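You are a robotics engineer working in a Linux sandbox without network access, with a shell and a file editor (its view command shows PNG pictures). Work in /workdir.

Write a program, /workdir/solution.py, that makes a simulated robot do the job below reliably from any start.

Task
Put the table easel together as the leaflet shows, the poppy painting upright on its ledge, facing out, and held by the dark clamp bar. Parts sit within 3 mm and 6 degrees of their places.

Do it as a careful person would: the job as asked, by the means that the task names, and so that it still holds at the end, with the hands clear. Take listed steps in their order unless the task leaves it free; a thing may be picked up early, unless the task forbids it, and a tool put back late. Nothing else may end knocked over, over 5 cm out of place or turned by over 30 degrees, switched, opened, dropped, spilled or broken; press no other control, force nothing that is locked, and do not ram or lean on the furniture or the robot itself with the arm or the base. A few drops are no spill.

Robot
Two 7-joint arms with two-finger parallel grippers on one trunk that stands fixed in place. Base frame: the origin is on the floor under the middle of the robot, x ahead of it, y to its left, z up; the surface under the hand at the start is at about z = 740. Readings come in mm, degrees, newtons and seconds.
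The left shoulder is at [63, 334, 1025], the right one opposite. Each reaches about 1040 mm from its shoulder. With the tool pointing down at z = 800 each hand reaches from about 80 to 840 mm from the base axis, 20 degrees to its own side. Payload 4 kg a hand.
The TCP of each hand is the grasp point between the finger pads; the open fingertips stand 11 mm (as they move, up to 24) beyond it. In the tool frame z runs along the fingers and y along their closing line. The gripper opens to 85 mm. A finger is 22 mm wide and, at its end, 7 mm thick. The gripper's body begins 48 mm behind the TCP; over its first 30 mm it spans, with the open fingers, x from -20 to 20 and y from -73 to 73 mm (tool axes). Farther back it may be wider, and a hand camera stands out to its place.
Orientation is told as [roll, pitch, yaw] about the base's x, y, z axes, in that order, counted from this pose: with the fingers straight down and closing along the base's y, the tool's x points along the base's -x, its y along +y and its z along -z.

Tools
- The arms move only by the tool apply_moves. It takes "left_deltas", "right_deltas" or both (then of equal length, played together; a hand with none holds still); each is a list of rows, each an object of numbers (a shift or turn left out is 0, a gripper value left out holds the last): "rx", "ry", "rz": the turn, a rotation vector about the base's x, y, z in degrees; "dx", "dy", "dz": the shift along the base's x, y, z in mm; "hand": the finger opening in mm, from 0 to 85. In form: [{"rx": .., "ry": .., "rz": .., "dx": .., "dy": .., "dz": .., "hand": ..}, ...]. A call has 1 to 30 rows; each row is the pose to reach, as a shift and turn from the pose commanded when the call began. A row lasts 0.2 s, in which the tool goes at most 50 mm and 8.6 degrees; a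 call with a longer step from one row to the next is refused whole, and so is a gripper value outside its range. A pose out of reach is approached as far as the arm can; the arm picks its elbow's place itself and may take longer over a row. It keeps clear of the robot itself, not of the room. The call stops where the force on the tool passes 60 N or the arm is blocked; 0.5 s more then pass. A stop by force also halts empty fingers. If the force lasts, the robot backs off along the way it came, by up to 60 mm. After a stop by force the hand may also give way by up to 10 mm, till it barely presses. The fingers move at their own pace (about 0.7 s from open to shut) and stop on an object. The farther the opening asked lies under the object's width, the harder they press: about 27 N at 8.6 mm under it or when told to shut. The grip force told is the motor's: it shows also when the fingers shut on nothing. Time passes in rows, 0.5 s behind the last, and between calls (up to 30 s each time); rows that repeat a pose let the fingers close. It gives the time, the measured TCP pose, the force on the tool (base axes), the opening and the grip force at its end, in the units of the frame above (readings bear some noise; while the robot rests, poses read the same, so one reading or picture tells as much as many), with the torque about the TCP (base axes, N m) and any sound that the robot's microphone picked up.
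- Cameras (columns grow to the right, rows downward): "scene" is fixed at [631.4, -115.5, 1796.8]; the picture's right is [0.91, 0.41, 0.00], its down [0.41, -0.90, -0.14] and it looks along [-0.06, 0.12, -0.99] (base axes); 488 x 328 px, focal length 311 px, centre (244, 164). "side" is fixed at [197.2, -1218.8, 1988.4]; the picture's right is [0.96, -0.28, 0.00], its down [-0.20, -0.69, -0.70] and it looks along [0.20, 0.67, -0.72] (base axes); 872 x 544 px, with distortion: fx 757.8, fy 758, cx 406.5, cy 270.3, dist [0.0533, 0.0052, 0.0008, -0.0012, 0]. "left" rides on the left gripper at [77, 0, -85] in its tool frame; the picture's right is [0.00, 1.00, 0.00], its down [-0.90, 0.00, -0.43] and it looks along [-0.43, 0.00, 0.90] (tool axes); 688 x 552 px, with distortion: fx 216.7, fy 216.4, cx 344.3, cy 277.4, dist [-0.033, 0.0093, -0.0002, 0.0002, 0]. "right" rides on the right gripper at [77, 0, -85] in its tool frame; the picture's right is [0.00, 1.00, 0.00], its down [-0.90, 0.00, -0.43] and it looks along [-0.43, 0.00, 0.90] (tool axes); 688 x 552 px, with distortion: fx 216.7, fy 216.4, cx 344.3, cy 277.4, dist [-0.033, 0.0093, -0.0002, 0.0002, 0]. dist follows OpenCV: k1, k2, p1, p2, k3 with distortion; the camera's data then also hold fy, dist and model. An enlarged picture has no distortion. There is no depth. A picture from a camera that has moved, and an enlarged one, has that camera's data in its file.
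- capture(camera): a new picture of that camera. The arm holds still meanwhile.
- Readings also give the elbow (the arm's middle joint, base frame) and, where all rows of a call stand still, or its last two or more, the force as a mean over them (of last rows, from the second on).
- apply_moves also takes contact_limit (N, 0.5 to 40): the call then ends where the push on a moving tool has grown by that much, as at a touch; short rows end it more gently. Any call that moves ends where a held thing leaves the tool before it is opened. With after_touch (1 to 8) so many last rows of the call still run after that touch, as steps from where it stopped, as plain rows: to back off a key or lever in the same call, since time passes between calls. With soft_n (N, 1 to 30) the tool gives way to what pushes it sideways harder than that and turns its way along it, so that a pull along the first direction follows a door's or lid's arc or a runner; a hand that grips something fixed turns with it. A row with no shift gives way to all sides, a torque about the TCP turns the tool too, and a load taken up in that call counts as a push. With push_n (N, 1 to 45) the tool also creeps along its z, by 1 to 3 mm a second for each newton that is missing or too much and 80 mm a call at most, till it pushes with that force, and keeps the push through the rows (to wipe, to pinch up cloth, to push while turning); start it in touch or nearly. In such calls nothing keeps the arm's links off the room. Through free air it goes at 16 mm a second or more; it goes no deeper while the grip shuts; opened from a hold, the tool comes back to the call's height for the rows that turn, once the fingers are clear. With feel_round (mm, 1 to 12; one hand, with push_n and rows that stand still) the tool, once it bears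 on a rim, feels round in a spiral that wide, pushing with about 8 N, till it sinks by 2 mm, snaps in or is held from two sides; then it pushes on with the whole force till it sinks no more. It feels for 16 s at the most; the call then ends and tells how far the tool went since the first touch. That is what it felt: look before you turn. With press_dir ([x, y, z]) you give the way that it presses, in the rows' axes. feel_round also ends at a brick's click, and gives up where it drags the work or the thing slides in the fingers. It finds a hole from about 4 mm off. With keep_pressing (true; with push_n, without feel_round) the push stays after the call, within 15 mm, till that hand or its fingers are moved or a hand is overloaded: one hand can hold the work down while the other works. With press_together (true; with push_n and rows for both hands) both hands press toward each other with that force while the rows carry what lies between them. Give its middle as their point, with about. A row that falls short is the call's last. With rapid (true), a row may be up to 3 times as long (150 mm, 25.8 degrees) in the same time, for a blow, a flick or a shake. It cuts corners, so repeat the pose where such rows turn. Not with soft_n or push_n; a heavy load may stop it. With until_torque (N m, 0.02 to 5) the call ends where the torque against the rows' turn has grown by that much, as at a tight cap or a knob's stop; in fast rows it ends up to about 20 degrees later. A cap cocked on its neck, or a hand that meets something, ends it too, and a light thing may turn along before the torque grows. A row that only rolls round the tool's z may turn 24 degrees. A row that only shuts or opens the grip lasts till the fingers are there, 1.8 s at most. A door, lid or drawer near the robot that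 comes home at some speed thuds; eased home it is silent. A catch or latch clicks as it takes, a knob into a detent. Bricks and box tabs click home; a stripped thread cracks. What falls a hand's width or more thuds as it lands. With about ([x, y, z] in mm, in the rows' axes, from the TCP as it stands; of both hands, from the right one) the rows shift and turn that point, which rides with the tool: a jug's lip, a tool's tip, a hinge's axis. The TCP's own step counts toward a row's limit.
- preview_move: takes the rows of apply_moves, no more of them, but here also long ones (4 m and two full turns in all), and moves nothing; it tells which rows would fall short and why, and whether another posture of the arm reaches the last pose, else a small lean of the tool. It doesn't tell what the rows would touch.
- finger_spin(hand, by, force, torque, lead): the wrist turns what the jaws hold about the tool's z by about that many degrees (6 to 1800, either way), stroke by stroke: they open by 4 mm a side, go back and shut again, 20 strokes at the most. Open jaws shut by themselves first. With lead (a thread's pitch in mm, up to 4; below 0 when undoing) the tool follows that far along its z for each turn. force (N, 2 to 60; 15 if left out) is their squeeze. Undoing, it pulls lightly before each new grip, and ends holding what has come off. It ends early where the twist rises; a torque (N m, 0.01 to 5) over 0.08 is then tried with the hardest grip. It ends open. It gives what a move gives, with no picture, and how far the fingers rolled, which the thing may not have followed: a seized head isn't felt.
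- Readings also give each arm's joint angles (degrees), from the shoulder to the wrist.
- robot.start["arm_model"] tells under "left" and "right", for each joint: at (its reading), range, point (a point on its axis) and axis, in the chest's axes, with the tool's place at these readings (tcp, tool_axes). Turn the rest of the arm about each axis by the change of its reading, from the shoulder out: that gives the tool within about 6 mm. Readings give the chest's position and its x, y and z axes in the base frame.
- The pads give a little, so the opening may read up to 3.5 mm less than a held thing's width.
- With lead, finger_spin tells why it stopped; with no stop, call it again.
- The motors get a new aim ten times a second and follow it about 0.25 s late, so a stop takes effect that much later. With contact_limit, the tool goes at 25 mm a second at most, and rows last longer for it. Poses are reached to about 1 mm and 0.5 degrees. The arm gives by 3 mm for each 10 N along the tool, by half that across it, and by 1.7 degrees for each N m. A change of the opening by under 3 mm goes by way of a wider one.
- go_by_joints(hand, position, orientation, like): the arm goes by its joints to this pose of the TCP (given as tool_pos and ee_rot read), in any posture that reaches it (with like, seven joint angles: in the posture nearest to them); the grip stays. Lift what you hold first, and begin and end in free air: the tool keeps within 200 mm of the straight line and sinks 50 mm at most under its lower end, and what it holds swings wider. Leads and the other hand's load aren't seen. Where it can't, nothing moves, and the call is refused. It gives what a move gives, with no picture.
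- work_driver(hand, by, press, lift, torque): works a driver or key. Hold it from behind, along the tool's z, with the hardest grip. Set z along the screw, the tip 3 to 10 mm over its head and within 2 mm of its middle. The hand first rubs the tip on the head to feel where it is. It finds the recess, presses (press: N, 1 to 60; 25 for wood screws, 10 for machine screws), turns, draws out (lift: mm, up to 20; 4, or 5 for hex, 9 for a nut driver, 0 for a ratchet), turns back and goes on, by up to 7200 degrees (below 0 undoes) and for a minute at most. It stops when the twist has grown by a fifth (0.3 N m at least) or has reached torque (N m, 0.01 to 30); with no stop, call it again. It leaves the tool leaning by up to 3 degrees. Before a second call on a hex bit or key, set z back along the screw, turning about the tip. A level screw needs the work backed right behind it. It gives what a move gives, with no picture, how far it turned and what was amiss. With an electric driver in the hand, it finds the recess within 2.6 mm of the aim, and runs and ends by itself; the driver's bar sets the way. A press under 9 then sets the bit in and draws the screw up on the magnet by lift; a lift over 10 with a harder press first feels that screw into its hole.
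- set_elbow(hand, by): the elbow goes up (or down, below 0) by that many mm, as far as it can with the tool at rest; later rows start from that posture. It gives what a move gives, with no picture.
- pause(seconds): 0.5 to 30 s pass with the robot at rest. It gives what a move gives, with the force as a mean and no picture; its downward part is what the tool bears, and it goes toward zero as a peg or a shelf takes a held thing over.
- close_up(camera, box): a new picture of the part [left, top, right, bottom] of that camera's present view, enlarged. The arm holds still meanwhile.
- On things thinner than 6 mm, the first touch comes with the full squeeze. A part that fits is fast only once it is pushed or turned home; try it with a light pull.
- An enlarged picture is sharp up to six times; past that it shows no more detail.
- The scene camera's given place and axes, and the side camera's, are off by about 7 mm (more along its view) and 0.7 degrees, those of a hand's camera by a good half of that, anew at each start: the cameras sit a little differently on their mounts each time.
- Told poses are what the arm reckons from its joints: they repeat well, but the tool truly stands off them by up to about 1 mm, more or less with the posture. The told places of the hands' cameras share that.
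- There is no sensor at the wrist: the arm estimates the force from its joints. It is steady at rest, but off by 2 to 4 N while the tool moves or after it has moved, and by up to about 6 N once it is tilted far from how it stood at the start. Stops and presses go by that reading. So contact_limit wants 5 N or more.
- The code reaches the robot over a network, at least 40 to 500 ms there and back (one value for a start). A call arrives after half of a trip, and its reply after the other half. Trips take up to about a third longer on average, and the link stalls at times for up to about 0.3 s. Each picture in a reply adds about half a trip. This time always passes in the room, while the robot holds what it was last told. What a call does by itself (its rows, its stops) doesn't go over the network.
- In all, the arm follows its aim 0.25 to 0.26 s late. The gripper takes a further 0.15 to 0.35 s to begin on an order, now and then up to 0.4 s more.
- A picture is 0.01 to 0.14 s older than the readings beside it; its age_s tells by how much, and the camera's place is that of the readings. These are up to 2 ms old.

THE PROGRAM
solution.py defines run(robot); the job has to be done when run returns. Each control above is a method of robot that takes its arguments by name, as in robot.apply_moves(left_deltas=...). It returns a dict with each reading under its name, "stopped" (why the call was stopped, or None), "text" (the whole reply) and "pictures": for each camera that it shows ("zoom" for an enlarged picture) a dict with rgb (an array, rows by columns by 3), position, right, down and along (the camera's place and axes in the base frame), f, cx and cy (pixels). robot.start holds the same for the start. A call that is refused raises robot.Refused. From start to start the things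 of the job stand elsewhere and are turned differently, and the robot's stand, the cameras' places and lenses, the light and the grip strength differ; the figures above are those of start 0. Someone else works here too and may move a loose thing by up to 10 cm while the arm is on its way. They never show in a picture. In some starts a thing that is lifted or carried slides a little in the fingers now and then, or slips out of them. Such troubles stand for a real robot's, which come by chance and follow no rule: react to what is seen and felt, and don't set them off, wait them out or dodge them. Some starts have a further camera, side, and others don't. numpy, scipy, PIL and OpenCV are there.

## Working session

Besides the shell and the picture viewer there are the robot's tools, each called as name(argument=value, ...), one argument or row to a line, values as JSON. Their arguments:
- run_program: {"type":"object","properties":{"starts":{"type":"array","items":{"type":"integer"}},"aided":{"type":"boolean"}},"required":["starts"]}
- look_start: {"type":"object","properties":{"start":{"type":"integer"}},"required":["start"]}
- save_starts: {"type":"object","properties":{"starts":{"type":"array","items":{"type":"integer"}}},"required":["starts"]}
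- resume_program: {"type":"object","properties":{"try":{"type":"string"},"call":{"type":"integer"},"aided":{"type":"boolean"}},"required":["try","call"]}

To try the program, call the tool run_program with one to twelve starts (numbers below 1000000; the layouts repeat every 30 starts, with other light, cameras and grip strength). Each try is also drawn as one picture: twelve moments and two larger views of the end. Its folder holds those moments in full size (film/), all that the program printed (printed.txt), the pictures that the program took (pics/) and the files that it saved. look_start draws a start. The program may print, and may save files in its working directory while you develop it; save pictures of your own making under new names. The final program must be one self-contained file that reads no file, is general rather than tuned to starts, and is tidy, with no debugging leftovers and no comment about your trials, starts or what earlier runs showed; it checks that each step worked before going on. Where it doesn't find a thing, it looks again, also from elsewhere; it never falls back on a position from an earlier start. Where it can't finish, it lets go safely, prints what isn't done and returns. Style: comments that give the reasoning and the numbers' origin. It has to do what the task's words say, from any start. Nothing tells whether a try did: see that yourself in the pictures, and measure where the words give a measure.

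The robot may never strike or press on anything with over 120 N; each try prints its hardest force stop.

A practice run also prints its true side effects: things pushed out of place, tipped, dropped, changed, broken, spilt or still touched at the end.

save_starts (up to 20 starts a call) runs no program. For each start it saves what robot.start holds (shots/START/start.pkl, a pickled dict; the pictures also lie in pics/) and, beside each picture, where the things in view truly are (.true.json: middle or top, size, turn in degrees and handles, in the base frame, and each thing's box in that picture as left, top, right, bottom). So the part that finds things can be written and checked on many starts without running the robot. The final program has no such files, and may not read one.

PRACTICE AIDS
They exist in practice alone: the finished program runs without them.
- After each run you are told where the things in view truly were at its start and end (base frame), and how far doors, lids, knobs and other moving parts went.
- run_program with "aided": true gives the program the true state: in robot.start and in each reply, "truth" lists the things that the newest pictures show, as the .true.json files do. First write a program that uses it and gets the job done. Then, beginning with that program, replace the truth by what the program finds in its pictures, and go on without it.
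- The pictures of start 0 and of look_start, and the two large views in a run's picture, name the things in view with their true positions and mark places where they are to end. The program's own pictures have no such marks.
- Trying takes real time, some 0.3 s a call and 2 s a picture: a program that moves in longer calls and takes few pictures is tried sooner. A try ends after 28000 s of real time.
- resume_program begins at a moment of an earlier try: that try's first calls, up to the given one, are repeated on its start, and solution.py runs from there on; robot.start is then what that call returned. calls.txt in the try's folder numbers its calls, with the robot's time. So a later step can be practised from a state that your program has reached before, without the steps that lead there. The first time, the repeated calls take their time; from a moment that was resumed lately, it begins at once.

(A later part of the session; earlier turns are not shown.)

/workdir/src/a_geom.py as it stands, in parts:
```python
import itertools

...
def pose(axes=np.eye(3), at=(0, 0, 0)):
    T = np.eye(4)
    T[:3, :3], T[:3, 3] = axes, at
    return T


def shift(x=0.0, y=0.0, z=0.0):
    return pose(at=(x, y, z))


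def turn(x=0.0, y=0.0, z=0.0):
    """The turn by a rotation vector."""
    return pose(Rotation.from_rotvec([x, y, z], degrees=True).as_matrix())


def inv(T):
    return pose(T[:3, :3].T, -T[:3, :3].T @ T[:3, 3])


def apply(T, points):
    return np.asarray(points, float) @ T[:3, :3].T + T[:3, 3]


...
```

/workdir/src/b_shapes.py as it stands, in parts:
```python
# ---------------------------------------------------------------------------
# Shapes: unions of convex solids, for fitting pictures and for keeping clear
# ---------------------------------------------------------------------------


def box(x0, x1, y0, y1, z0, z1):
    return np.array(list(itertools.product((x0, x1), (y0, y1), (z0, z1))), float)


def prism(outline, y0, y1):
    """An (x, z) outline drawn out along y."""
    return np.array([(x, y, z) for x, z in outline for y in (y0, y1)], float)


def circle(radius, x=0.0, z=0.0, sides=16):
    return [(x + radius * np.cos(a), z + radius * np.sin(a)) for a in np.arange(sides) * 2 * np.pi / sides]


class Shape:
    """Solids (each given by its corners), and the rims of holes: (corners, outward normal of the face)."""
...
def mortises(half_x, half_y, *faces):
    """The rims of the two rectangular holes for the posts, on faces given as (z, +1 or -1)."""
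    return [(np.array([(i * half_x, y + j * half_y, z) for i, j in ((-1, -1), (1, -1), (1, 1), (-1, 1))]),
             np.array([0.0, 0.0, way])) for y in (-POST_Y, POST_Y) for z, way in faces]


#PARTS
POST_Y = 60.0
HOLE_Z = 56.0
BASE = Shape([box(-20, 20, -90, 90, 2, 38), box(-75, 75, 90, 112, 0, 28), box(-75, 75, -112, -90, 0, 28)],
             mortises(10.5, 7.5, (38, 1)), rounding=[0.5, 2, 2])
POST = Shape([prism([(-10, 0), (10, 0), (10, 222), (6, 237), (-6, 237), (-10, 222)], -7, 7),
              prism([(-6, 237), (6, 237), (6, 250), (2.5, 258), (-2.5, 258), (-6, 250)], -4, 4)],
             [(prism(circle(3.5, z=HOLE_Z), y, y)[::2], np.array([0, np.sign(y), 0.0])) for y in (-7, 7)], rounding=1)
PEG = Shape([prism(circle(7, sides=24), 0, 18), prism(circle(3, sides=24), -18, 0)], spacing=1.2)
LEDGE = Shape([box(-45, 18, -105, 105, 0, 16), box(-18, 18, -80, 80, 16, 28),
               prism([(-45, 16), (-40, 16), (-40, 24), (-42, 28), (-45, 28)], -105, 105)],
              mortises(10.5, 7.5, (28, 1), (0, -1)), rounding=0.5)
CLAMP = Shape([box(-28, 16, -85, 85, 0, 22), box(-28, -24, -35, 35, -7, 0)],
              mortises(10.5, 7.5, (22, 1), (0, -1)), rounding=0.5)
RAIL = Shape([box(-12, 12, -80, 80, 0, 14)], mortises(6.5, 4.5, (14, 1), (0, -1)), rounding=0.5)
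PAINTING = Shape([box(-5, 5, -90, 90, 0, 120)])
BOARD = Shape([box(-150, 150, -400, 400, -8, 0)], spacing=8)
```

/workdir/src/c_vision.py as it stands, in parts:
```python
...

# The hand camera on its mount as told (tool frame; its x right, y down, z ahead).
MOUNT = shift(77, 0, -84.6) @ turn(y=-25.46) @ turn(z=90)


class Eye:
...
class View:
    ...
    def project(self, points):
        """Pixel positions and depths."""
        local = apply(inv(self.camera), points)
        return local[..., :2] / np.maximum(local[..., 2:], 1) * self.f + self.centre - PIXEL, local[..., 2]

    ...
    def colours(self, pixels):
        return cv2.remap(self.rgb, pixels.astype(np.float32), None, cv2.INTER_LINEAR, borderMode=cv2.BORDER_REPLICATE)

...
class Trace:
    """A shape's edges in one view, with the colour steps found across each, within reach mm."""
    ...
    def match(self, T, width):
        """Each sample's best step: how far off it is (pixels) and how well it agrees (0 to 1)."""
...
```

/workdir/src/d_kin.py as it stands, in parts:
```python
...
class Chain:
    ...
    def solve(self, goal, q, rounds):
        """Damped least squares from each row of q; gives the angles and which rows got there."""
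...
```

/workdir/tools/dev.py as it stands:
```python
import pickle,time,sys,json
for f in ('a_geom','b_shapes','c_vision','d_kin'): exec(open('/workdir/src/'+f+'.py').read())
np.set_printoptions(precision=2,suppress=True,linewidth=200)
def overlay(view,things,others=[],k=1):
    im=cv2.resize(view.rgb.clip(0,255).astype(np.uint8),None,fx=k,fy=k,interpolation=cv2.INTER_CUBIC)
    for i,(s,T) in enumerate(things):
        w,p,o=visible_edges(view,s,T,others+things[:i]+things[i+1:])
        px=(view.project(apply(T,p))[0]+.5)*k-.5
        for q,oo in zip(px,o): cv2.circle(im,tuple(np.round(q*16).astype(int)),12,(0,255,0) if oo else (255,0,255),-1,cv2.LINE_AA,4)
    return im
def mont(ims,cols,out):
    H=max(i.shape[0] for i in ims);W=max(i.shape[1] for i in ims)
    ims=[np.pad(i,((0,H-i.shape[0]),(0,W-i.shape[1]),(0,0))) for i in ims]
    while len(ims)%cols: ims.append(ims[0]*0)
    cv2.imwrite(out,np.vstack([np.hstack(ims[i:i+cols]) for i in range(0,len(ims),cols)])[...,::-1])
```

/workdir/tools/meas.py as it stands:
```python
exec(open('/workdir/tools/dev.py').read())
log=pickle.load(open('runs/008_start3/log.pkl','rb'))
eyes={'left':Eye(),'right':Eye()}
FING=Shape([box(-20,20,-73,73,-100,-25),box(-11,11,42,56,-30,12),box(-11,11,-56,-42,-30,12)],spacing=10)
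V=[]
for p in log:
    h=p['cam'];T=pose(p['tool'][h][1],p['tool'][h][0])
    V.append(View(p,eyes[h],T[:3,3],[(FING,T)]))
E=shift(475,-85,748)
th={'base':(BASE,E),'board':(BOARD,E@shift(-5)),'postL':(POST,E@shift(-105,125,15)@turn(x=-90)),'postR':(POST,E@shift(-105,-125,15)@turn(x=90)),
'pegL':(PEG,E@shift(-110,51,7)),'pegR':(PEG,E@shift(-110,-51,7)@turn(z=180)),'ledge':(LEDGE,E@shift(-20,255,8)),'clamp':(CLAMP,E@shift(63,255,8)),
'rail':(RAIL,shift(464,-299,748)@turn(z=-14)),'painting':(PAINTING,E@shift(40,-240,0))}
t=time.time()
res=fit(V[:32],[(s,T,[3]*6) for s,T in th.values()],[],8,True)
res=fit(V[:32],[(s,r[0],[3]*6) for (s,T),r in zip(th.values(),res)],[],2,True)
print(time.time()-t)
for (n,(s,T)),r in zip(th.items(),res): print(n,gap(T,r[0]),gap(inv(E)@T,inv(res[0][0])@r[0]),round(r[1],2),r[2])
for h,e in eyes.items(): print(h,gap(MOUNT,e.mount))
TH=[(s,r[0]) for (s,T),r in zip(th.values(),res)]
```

View /workdir/v/a.png

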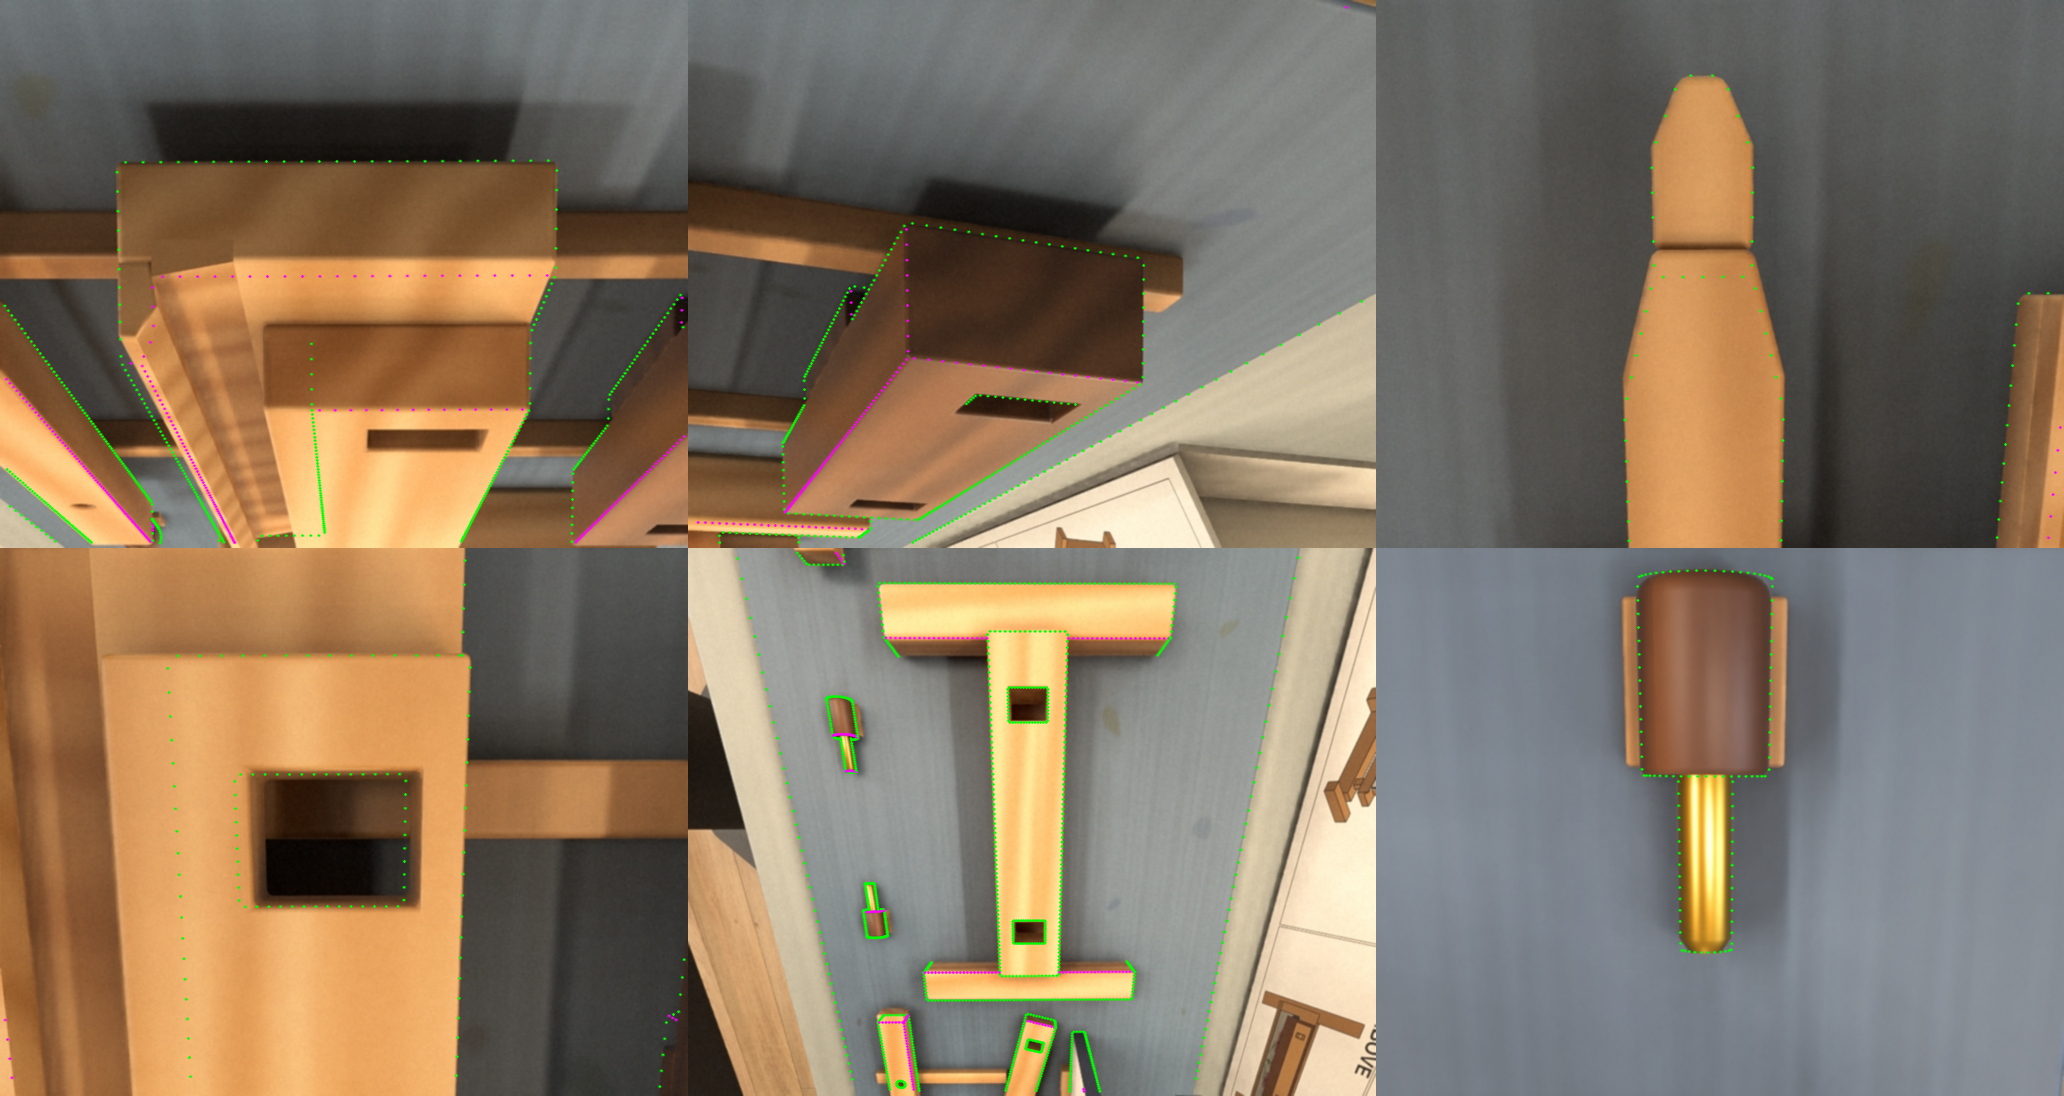

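```bash
cd /workdir; python3 - <<'E'
s=open('src/b_shapes.py').read()
s=s[:s.index('#PARTS')]+'''#PARTS
POST_Y = 60.0
HOLE_Z = 56.0
BASE = Shape([box(-20, 20, -90, 90, 2, 38), box(-75, 75, 90, 112, 0, 28), box(-75, 75, -112, -90, 0, 28)],
             mortises(10.5, 7.5, (38, 1)), rounding=[0.5, 2, 2])
POST = Shape([prism([(-10, 0), (10, 0), (10, 225), (6, 240), (-6, 240), (-10, 225)], -7, 7),
              prism([(-6, 240), (6, 240), (6, 251), (2.5, 258), (-2.5, 258), (-6, 251)], -4, 4)],
             [(prism(circle(3.5, z=HOLE_Z, sides=8), y, y)[::2], np.array([0, np.sign(y), 0.0])) for y in (-7, 7)], rounding=1)
PEG = Shape([prism(circle(7, sides=24), 0, 18), prism(circle(3, sides=24), -18, 0)], spacing=1.2)
LEDGE = Shape([box(-47, 16, -105, 105, 0, 14), box(-27, 16, -80, 80, 14, 28),
               prism([(-47, 14), (-42, 14), (-42, 22), (-44, 26), (-47, 26)], -105, 105)],
              mortises(10.7, 7.7, (28, 1), (0, -1)), rounding=0.5)
CLAMP = Shape([box(-28, 16, -85, 85, 0, 22), box(-28, -24, -35, 35, -7, 0)],
              mortises(10.7, 7.7, (22, 1), (0, -1)), rounding=0.5)
RAIL = Shape([box(-12, 12, -80, 80, 0, 14)], mortises(6.5, 4.5, (14, 1), (0, -1)), rounding=0.5)
PAINTING = Shape([box(-5, 5, -90, 90, 0, 120)])
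BOARD = Shape([box(-150, 150, -400, 400, -8, 0)], spacing=8)

'''
open('src/b_shapes.py','w').write(s)
s=open('tools/meas.py').read().replace("shift(-20,255,8)","shift(-17,255,8)")
s+='''
def faces(i):
    shape,T=TH[i]; keys={};rows=[]
    for k,v in enumerate(V[:32]):
        tr=Trace(v,shape,T,TH[:i]+TH[i+1:],3)
        if not len(tr.which): continue
        miss,agree=tr.match(T,1.5)
        cam=v.camera;pts=apply(T,tr.points);local=apply(inv(cam),pts)
        slope=np.c_[tr.normal,-(tr.normal*local[:,:2]).sum(1)/local[:,2]]*tr.scale[:,None]@cam[:3,:3].T@T[:3,:3]
        for j,w in enumerate(tr.which):
            if agree[j]<.1: continue
            n1,n2,t=shape.normal1[w],shape.normal2[w],shape.tangents[w]
            c=slope[j]@np.linalg.inv([n1,n2,t])
            ks=[keys.setdefault((tuple(np.round(n,2)+0),round(float(n@shape.points[w]),1)),len(keys)) for n in(n1,n2)]
            rows.append((ks,c[:2],miss[j],agree[j]*tr.weight[j]))
    A=np.zeros((len(rows),len(keys)))
    for r,(ks,c,m,w) in enumerate(rows): A[r,ks]=c
    m=np.array([r[2] for r in rows]);w0=np.array([r[3] for r in rows]);x=np.zeros(len(keys))
    for it in range(10):
        w=w0/(1+((m-A@x)/(4 if it<3 else 1))**2);H=A.T@(A*w[:,None])+np.eye(len(keys))*.5;x=np.linalg.solve(H,A.T@(w*m))
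    sd=np.sqrt(np.diag(np.linalg.inv(H)))
    for k,j in sorted(keys.items()): print('  ',[float(a) for a in k[0]],k[1],'->',round(k[1]+x[j],2),'+-',round(sd[j],2))
def ortho(v,z,x0,x1,y0,y1,s=2):
    X,Y=np.meshgrid(np.arange(x0,x1,1/s),np.arange(y0,y1,1/s),indexing='ij')
    P=apply(TH[1][1],np.stack([X,Y,0*X+z],-1))
    im=v.colours(v.project(P)[0]).clip(0,255).astype(np.uint8)
    for x in range(int(np.ceil(x0/20)*20),x1,20): cv2.line(im,(0,int((x-x0)*s)),(2000,int((x-x0)*s)),(0,255,255),1); cv2.putText(im,str(x),(0,int((x-x0)*s)),0,.4,(255,255,255))
    for y in range(int(np.ceil(y0/20)*20),y1,20): cv2.line(im,(int((y-y0)*s),0),(int((y-y0)*s),2000),(0,255,255),1); cv2.putText(im,str(y),(int((y-y0)*s),10),0,.4,(255,255,255))
    return im
'''
open('tools/meas.py','w').write(s)
E
cat > /tmp/t.py <<'E'
exec(open('/workdir/tools/meas.py').read())
for i in (0,2,6,7,8,9): print(list(th)[i]); faces(i)
mont([ortho(V[0],8,-150,120,110,400,2.3),ortho(V[28],8,-150,120,-400,-110,2.3),ortho(V[28],14,-150,120,-400,-110,2.3),overlay(V[30],TH),overlay(V[27],TH),overlay(V[17],TH)],3,'v/a.png')
E
python3 /tmp/t.py
```

```text
6.8728790283203125
base [-0.23 -0.69 -1.01 -0.21  0.36 -0.07] [0. 0. 0. 0. 0. 0.] 0.97 7337
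board [-0.2  -0.54  0.06 -0.07 -0.05 -0.07] [ 0.02  0.14  1.04  0.14 -0.41 -0.  ] 0.96 2047
postL [-0.2  -0.11  0.21 -0.05  0.21 -0.03] [-0.22  0.4   1.02  0.16 -0.15  0.04] 0.93 2331
postR [-0.46 -0.85  0.44 -0.09  0.17 -0.07] [-0.19 -0.34  0.33  0.12 -0.19 -0.  ] 0.93 1710
pegL [ -0.3   -0.43  -0.17  -1.97 -21.72   1.03] [ -0.18   0.1    0.33  -1.75 -22.08   1.05] 0.89 1875
pegR [-0.49 -0.75 -0.62 -2.03 15.27 -0.44] [-0.25 -0.21 -0.49 -1.83 14.91 -0.35] 0.88 2095
ledge [ 0.12 -0.16  0.06  0.05 -0.35 -0.03] [-0.02  0.48  1.9   0.26 -0.71  0.03] 0.96 3655
clamp [ 0.14 -0.34  0.13 -0.08 -0.03 -0.06] [ 0.01  0.39  2.47  0.13 -0.38  0.01] 0.95 2632
rail [-0.25 -1.13  0.35 -0.28 -0.41 -0.49] [ 0.22 -0.45  0.5  -0.07 -0.77 -0.42] 0.98 2095
painting [-0.27 -1.23  0.65 -0.11 -0.04 -0.08] [ 0.23 -0.5   1.03  0.1  -0.4  -0.02] 0.84 1762
left [ 1.04  1.87 -5.17 -0.23 -0.01  0.12]
right [-3.61  3.33  3.87  0.51 -0.6   0.05]
base
   [-1.0, 0.0, 0.0] -10.5 -> -10.25 +- 0.05
   [-1.0, 0.0, 0.0] 20.0 -> 20.12 +- 0.03
   [-1.0, 0.0, 0.0] 75.0 -> 74.76 +- 0.07
   [0.0, -1.0, 0.0] -90.0 -> -90.42 +- 0.08
   [0.0, -1.0, 0.0] -67.5 -> -67.37 +- 0.05
   [0.0, -1.0, 0.0] 52.5 -> 52.75 +- 0.05
   [0.0, -1.0, 0.0] 90.0 -> 90.03 +- 0.09
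   [0.0, -1.0, 0.0] 112.0 -> 111.96 +- 0.07
   [0.0, 0.0, -1.0] -2.0 -> -1.84 +- 0.34
   [0.0, 0.0, 1.0] 28.0 -> 27.24 +- 0.1
   [0.0, 0.0, 1.0] 38.0 -> 38.9 +- 0.08
   [0.0, 1.0, 0.0] -90.0 -> -90.33 +- 0.08
   [0.0, 1.0, 0.0] -67.5 -> -67.35 +- 0.04
   [0.0, 1.0, 0.0] 52.5 -> 52.81 +- 0.05
   [0.0, 1.0, 0.0] 90.0 -> 90.06 +- 0.09
   [0.0, 1.0, 0.0] 112.0 -> 112.11 +- 0.07
   [1.0, 0.0, 0.0] -10.5 -> -10.39 +- 0.04
   [1.0, 0.0, 0.0] 20.0 -> 20.08 +- 0.03
   [1.0, 0.0, 0.0] 75.0 -> 74.99 +- 0.06
postL
   [-1.0, 0.0, 0.0] 6.0 -> 6.02 +- 0.05
   [-1.0, 0.0, 0.0] 10.0 -> 10.09 +- 0.04
   [-0.97, 0.0, 0.26] 67.6 -> 67.74 +- 0.05
   [-0.92, 0.0, -0.38] -24.7 -> -25.13 +- 0.43
   [-0.92, 0.0, 0.38] 18.2 -> 18.47 +- 1.34
   [-0.89, 0.0, 0.45] 117.6 -> 117.63 +- 0.05
   [-0.38, 0.0, -0.92] -55.0 -> -54.51 +- 0.17
   [-0.38, 0.0, 0.92] 48.5 -> 48.72 +- 1.38
   [0.0, -1.0, 0.0] 4.0 -> 3.77 +- 0.13
   [0.0, -1.0, 0.0] 7.0 -> 7.03 +- 0.09
   [0.0, 0.0, -1.0] 0.0 -> -0.01 +- 0.07
   [0.0, 0.0, 1.0] 240.0 -> 239.96 +- 0.05
   [0.0, 0.0, 1.0] 258.0 -> 258.04 +- 0.06
   [0.0, 1.0, 0.0] 4.0 -> 3.87 +- 0.08
   [0.0, 1.0, 0.0] 7.0 -> 7.04 +- 0.1
   [0.38, 0.0, -0.92] -55.0 -> -54.43 +- 0.17
   [0.38, 0.0, 0.92] 48.5 -> 48.72 +- 1.38
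   [0.89, 0.0, 0.45] 117.6 -> 117.68 +- 0.05
   [0.92, 0.0, -0.38] -24.7 -> -25.17 +- 0.52
   [0.92, 0.0, 0.38] 18.2 -> 18.37 +- 1.2
   [0.97, 0.0, 0.26] 67.6 -> 67.76 +- 0.05
   [1.0, 0.0, 0.0] 6.0 -> 6.06 +- 0.05
   [1.0, 0.0, 0.0] 10.0 -> 10.06 +- 0.03
ledge
   [-1.0, 0.0, 0.0] -10.7 -> -10.62 +- 0.06
   [-1.0, 0.0, 0.0] 27.0 -> 27.93 +- 0.06
   [-1.0, 0.0, 0.0] 47.0 -> 47.09 +- 0.03
   [0.0, -1.0, 0.0] -67.7 -> -67.73 +- 0.06
   [0.0, -1.0, 0.0] 52.3 -> 52.49 +- 0.2
   [0.0, -1.0, 0.0] 80.0 -> 79.95 +- 0.16
   [0.0, -1.0, 0.0] 105.0 -> 105.0 +- 0.05
   [0.0, 0.0, -1.0] 0.0 -> -0.18 +- 0.06
   [0.0, 0.0, 1.0] 14.0 -> 13.86 +- 0.11
   [0.0, 0.0, 1.0] 26.0 -> 25.23 +- 0.11
   [0.0, 0.0, 1.0] 28.0 -> 27.94 +- 0.08
   [0.0, 1.0, 0.0] -67.7 -> -67.61 +- 0.16
   [0.0, 1.0, 0.0] 52.3 -> 52.29 +- 0.06
   [0.0, 1.0, 0.0] 80.0 -> 79.87 +- 0.07
   [0.0, 1.0, 0.0] 105.0 -> 104.99 +- 0.06
   [0.89, 0.0, 0.45] -27.7 -> -28.39 +- 0.09
   [1.0, 0.0, 0.0] -42.0 -> -41.91 +- 0.15
   [1.0, 0.0, 0.0] -10.7 -> -10.52 +- 0.07
   [1.0, 0.0, 0.0] 16.0 -> 16.07 +- 0.03
clamp
   [-1.0, 0.0, 0.0] -10.7 -> -10.67 +- 0.06
   [-1.0, 0.0, 0.0] 28.0 -> 27.98 +- 0.04
   [0.0, -1.0, 0.0] -67.7 -> -67.94 +- 0.07
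   [0.0, -1.0, 0.0] 35.0 -> 33.85 +- 1.09
   [0.0, -1.0, 0.0] 52.3 -> 52.58 +- 0.28
   [0.0, -1.0, 0.0] 85.0 -> 84.94 +- 0.11
   [0.0, 0.0, -1.0] 0.0 -> -0.04 +- 0.08
   [0.0, 0.0, -1.0] 7.0 -> 7.11 +- 0.2
   [0.0, 0.0, 1.0] 22.0 -> 22.01 +- 0.05
   [0.0, 1.0, 0.0] -67.7 -> -67.89 +- 0.16
   [0.0, 1.0, 0.0] 35.0 -> 33.47 +- 0.85
   [0.0, 1.0, 0.0] 52.3 -> 52.23 +- 0.06
   [0.0, 1.0, 0.0] 85.0 -> 85.0 +- 0.05
   [1.0, 0.0, 0.0] -10.7 -> -10.82 +- 0.06
   [1.0, 0.0, 0.0] 16.0 -> 16.03 +- 0.05
rail
   [-1.0, 0.0, 0.0] -6.5 -> -6.46 +- 0.08
   [-1.0, 0.0, 0.0] 12.0 -> 12.01 +- 0.05
   [0.0, -1.0, 0.0] -64.5 -> -64.49 +- 0.11
   [0.0, -1.0, 0.0] 55.5 -> 55.6 +- 0.09
   [0.0, -1.0, 0.0] 80.0 -> 79.96 +- 0.07
   [0.0, 0.0, -1.0] 0.0 -> -0.19 +- 0.17
   [0.0, 0.0, 1.0] 14.0 -> 13.98 +- 0.07
   [0.0, 1.0, 0.0] -64.5 -> -64.5 +- 0.08
   [0.0, 1.0, 0.0] 55.5 -> 55.65 +- 0.12
   [0.0, 1.0, 0.0] 80.0 -> 79.95 +- 0.1
   [1.0, 0.0, 0.0] -6.5 -> -6.5 +- 0.08
   [1.0, 0.0, 0.0] 12.0 -> 12.03 +- 0.05
painting
   [-1.0, 0.0, 0.0] 5.0 -> 4.92 +- 0.06
   [0.0, -1.0, 0.0] 90.0 -> 90.07 +- 0.12
   [0.0, 0.0, -1.0] 0.0 -> -0.09 +- 0.17
   [0.0, 0.0, 1.0] 120.0 -> 120.0 +- 0.16
   [0.0, 1.0, 0.0] 90.0 -> 90.05 +- 0.09
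   [1.0, 0.0, 0.0] 5.0 -> 4.92 +- 0.06
```

View /workdir/v/a.png

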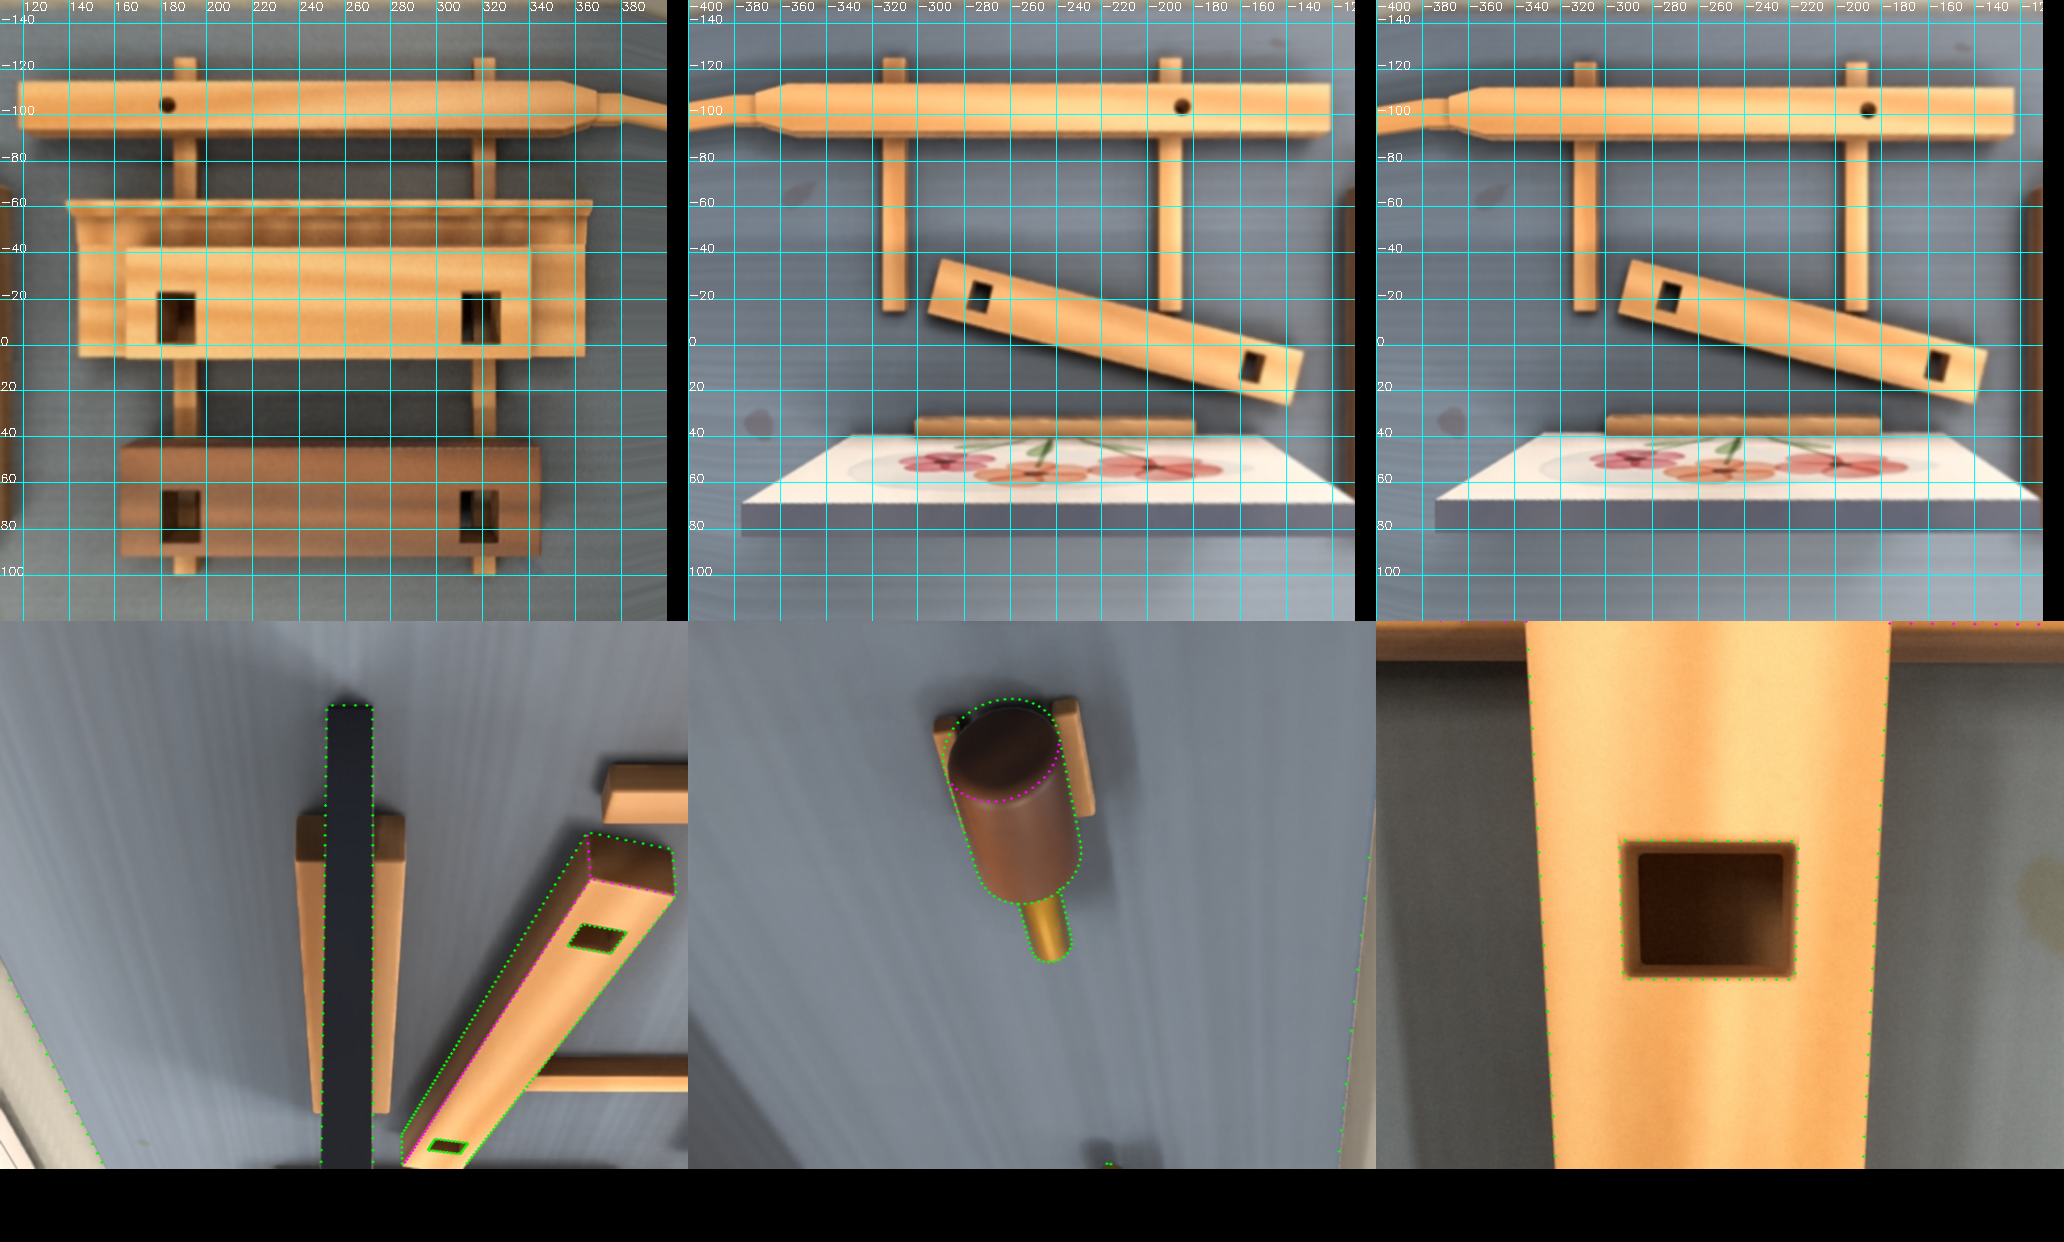

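```bash
cd /workdir; python3 - <<'E'
s=open('src/b_shapes.py').read()
s=s[:s.index('#PARTS')]+'''# The kit, as measured in calibrated close-ups. Each part's axes are those of the finished easel:
# x to its back, y to the robot's left, z up. The bars have their origin under the middle between
# their two holes, a post in its foot, a peg where head and shaft meet.
POST_Y = 60.0
HOLE_Z = 62.0  # a post's peg hole, above its foot
BASE = Shape([box(-20, 20, -90, 90, 0, 38), box(-75, 75, 90, 112, 0, 26), box(-75, 75, -112, -90, 0, 26)],
             mortises(10.3, 7.3, (38, 1)), rounding=[0.5, 2, 2])
POST = Shape([prism([(-10, 0), (10, 0), (10, 225), (6, 240), (-6, 240), (-10, 225)], -7, 7),
              prism([(-6, 240), (6, 240), (6, 251), (2.5, 258), (-2.5, 258), (-6, 251)], -4, 4)],
             [(prism(circle(3.3, z=HOLE_Z), 7 * way, 0)[::2], np.array([0.0, way, 0.0])) for way in (-1, 1)],
             rounding=0.8)
PEG = Shape([np.vstack([prism(circle(7), 0, 16.5), prism(circle(5.5), 18, 0)[::2]]),
             np.vstack([prism(circle(3), -16.7, 0), prism(circle(1.8), -18, 0)[::2]])], spacing=1.2)
LEDGE = Shape([box(-47, 16, -105, 105, 0, 14), box(-28, 16, -80, 80, 14, 28),
               prism([(-47, 14), (-42, 14), (-42, 21), (-44, 25), (-47, 25)], -105, 105)],
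              mortises(10.6, 7.6, (28, 1), (0, -1)), rounding=0.5)
CLAMP = Shape([box(-28, 16, -85, 85, 0, 22), box(-28, -24, -30, 30, -7, 0)],
              mortises(10.7, 7.7, (22, 1), (0, -1)), rounding=0.5)
RAIL = Shape([box(-12, 12, -80, 80, 0, 14)], mortises(6.5, 4.5, (14, 1), (0, -1)), rounding=0.5)
PAINTING = Shape([box(-5, 5, -90, 90, 0, 120)])
# The drawing board, from the middle of its top: the plate, four battens, the painting's stand, the pegs' cradles.
BOARD = Shape([box(-150, 150, -400, 400, -8, 0)]
              + [box(-125, end, y - 5, y + 5, 0, 8) for y, end in ((320, 100), (190, 100), (-190, -15), (-310, -15))]
              + [box(x, x + 6, -300, -180, 0, 14) for x in (33.5, 50.5)]
              + [box(x, x + 3, y, y + 16, 0, 3) for x in (-114, -99) for y in (-68, 52)], spacing=5)


def fingertip(opening):
    """How far the fingertips stand beyond the TCP: they swing on 57 mm links, from 11 mm when open."""
    return np.sqrt(57.15 ** 2 - (opening / 2 - 4.9) ** 2) - 32.5


@functools.lru_cache(None)
def hand_shape(opening):
    """The gripper with its camera and wrist, in the tool frame."""
    y, tip = opening / 2, fingertip(opening)
    knuckle = (45 + 0.33 * opening, -58 - 0.22 * opening)

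    def link(outline, width):  # a (y, z) outline drawn out along x
        return prism(outline, -width / 2, width / 2)[:, [1, 0, 2]]

    finger = [box(-11, 11, y, y + 7, tip - 38, tip), box(-8, 8, y + 7, y + 12, tip - 40, tip - 7),
              link([(y + 2, tip - 38), (y + 14, tip - 38), (y + 32, tip - 48), knuckle,
                    (knuckle[0] - 3, knuckle[1] - 12), (30, -86)], 28),
              link([(y + 2, tip - 52), (y + 14, tip - 58), (20, -84), (6, -78)], 39)]
    wrist = prism(circle(40, sides=8), -310, -95)[:, [0, 2, 1]]
    camera = apply(MOUNT, box(-19, 19, -16, 16, -27, 3))
    return Shape(finger + [solid * (1, -1, 1) for solid in finger]
                 + [link([(-16, -48), (16, -48), (38, -76), (38, -95), (-38, -95), (-38, -76)], 32), wrist, camera,
                    box(30, 88, -46, 46, -175, -110), box(-60, -30, -16, 16, -128, -84)], spacing=5)


'''
s=s.replace("# Shapes: unions of convex solids, for fitting pictures and for keeping clear\n# ---------------------------------------------------------------------------\n","""# Shapes: unions of convex solids, for fitting pictures and for keeping clear
# ---------------------------------------------------------------------------

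# The hand camera on its mount as told (tool frame; its x right, y down, z ahead).
MOUNT = shift(77, 0, -84.6) @ turn(y=-25.46) @ turn(z=90)
""")
open('src/b_shapes.py','w').write(s)
s=open('src/c_vision.py').read().replace("""
# The hand camera on its mount as told (tool frame; its x right, y down, z ahead).
MOUNT = shift(77, 0, -84.6) @ turn(y=-25.46) @ turn(z=90)
""","")
open('src/c_vision.py','w').write(s)
s=open('src/a_geom.py').read().replace("import itertools","import functools\nimport itertools")
open('src/a_geom.py','w').write(s)
E
cat > /tmp/t.py <<'E'
exec(open('/workdir/tools/meas.py').read())
for i in (1,2,4): print(list(th)[i]); faces(i) if i<4 else 0
ims=[]
for i in (32,33,34,38,37):
    p=log[i];T=pose(p['tool']['right'][1],p['tool']['right'][0]);V[i].blockers=[]
    ims.append(overlay(V[i],[(hand_shape(round(p['opening']['right'])),T)]))
ims.append(overlay(V[9],TH))
mont(ims,3,'v/a.png')
print(np.array([v.jitter for v in V[:18]]).std(0),np.array([v.jitter for v in V[18:32]]).std(0),np.array([v.jitter for v in V[18:32]]).mean(0))
E
python3 /tmp/t.py | grep -v -E "\+- (0\.[3-9]|1\.)"
```

```text
10.178712844848633
base [-0.11 -0.54 -0.09 -0.03 -0.   -0.05] [0. 0. 0. 0. 0. 0.] 0.96 8699
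board [-0.17 -0.56 -0.22 -0.06 -0.03 -0.05] [-0.06 -0.03 -0.13 -0.03 -0.03 -0.  ] 0.94 4697
postL [-0.14 -0.26 -0.1  -0.03  0.1  -0.04] [-0.14  0.18  0.07  0.01  0.1   0.01] 0.98 2322
postR [-0.34 -0.55  0.31  0.01  0.16 -0.08] [-0.12 -0.11  0.33  0.04  0.16 -0.03] 0.98 1697
pegL [-0.13 -0.31  0.04 -0.13  7.75  0.2 ] [-0.07  0.12  0.17 -0.1   7.75  0.25] 0.87 1610
pegR [-0.18 -0.62  0.13 -0.3   5.29 -0.23] [-0.03 -0.19  0.19 -0.27  5.3  -0.18] 0.89 1794
ledge [ 0.05 -0.37 -0.16 -0.04 -0.02 -0.04] [-0.07  0.14  0.09 -0.   -0.01  0.02] 0.96 3645
clamp [ 0.07 -0.53 -0.14 -0.11  0.02 -0.08] [-0.04  0.06  0.11 -0.08  0.02 -0.03] 0.96 2636
rail [-0.26 -0.74  0.23 -0.22 -0.36 -0.48] [ 0.03 -0.22  0.19 -0.18 -0.36 -0.43] 0.98 2198
painting [-0.32 -0.82  0.56 -0.11 -0.04 -0.04] [-0.   -0.25  0.5  -0.07 -0.04  0.01] 0.98 1381
left [ 1.08  1.9  -4.75 -0.23 -0.02  0.12]
right [-3.78  3.22  4.42  0.5  -0.6   0.04]
board
   [-1.0, 0.0, 0.0] -33.5 -> -32.43 +- 0.2
   [-1.0, 0.0, 0.0] 99.0 -> 99.07 +- 0.11
   [-1.0, 0.0, 0.0] 114.0 -> 113.84 +- 0.07
   [-1.0, 0.0, 0.0] 125.0 -> 124.99 +- 0.07
   [-1.0, 0.0, 0.0] 150.0 -> 149.93 +- 0.06
   [0.0, -1.0, 0.0] -315.0 -> -315.13 +- 0.06
   [0.0, -1.0, 0.0] -185.0 -> -185.28 +- 0.19
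   [0.0, -1.0, 0.0] -52.0 -> -52.18 +- 0.14
   [0.0, -1.0, 0.0] 68.0 -> 68.05 +- 0.06
   [0.0, -1.0, 0.0] 195.0 -> 195.03 +- 0.16
   [0.0, -1.0, 0.0] 300.0 -> 300.06 +- 0.12
   [0.0, -1.0, 0.0] 315.0 -> 315.0 +- 0.21
   [0.0, -1.0, 0.0] 400.0 -> 400.24 +- 0.18
   [0.0, 0.0, -1.0] 8.0 -> 8.29 +- 0.23
   [0.0, 0.0, 1.0] 0.0 -> -0.12 +- 0.1
   [0.0, 0.0, 1.0] 3.0 -> 2.94 +- 0.11
   [0.0, 0.0, 1.0] 8.0 -> 8.1 +- 0.04
   [0.0, 0.0, 1.0] 14.0 -> 14.11 +- 0.24
   [0.0, 1.0, 0.0] -305.0 -> -305.23 +- 0.11
   [0.0, 1.0, 0.0] -185.0 -> -185.11 +- 0.18
   [0.0, 1.0, 0.0] -180.0 -> -180.33 +- 0.27
   [0.0, 1.0, 0.0] -52.0 -> -52.16 +- 0.12
   [0.0, 1.0, 0.0] 68.0 -> 67.83 +- 0.15
   [0.0, 1.0, 0.0] 195.0 -> 195.03 +- 0.07
   [0.0, 1.0, 0.0] 325.0 -> 325.12 +- 0.05
   [0.0, 1.0, 0.0] 400.0 -> 399.62 +- 0.24
   [1.0, 0.0, 0.0] -111.0 -> -110.84 +- 0.12
   [1.0, 0.0, 0.0] -96.0 -> -96.22 +- 0.06
   [1.0, 0.0, 0.0] -15.0 -> -15.21 +- 0.12
   [1.0, 0.0, 0.0] 39.5 -> 39.71 +- 0.11
   [1.0, 0.0, 0.0] 100.0 -> 99.93 +- 0.09
   [1.0, 0.0, 0.0] 150.0 -> 150.05 +- 0.09
postL
   [-1.0, 0.0, 0.0] 6.0 -> 6.0 +- 0.05
   [-1.0, 0.0, 0.0] 10.0 -> 10.08 +- 0.04
   [-0.98, 0.0, -0.2] -15.3 -> -15.36 +- 0.14
   [-0.98, 0.0, 0.2] 8.9 -> 8.83 +- 0.14
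   [-0.97, 0.0, 0.26] 67.6 -> 67.72 +- 0.05
   [-0.89, 0.0, 0.45] 117.6 -> 117.61 +- 0.05
   [-0.83, 0.0, -0.56] -37.7 -> -37.85 +- 0.16
   [-0.83, 0.0, 0.56] 31.2 -> 31.14 +- 0.13
   [-0.56, 0.0, -0.83] -54.8 -> -54.88 +- 0.13
   [-0.56, 0.0, 0.83] 48.3 -> 48.18 +- 0.13
   [-0.2, 0.0, -0.98] -64.0 -> -64.04 +- 0.12
   [-0.2, 0.0, 0.98] 57.6 -> 57.48 +- 0.13
   [0.0, -1.0, 0.0] 4.0 -> 3.69 +- 0.13
   [0.0, -1.0, 0.0] 7.0 -> 6.94 +- 0.07
   [0.0, 0.0, -1.0] 0.0 -> -0.07 +- 0.08
   [0.0, 0.0, 1.0] 240.0 -> 239.96 +- 0.05
   [0.0, 0.0, 1.0] 258.0 -> 258.04 +- 0.06
   [0.0, 1.0, 0.0] 4.0 -> 3.81 +- 0.08
   [0.0, 1.0, 0.0] 7.0 -> 6.95 +- 0.09
   [0.2, 0.0, -0.98] -64.0 -> -64.05 +- 0.12
   [0.2, 0.0, 0.98] 57.6 -> 57.48 +- 0.12
   [0.56, 0.0, -0.83] -54.8 -> -55.0 +- 0.14
   [0.56, 0.0, 0.83] 48.3 -> 48.21 +- 0.13
   [0.83, 0.0, -0.56] -37.7 -> -37.93 +- 0.16
   [0.83, 0.0, 0.56] 31.2 -> 31.16 +- 0.13
   [0.89, 0.0, 0.45] 117.6 -> 117.66 +- 0.05
   [0.97, 0.0, 0.26] 67.6 -> 67.75 +- 0.05
   [0.98, 0.0, -0.2] -15.3 -> -15.39 +- 0.17
   [0.98, 0.0, 0.2] 8.9 -> 8.75 +- 0.17
   [1.0, 0.0, 0.0] 6.0 -> 6.03 +- 0.05
   [1.0, 0.0, 0.0] 10.0 -> 10.05 +- 0.03
pegL
[0.11 0.14 0.13 0.02 0.02 0.02] [0.32 0.28 0.35 0.07 0.07 0.05] [-0.    0.11  0.03  0.05  0.   -0.02]
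```

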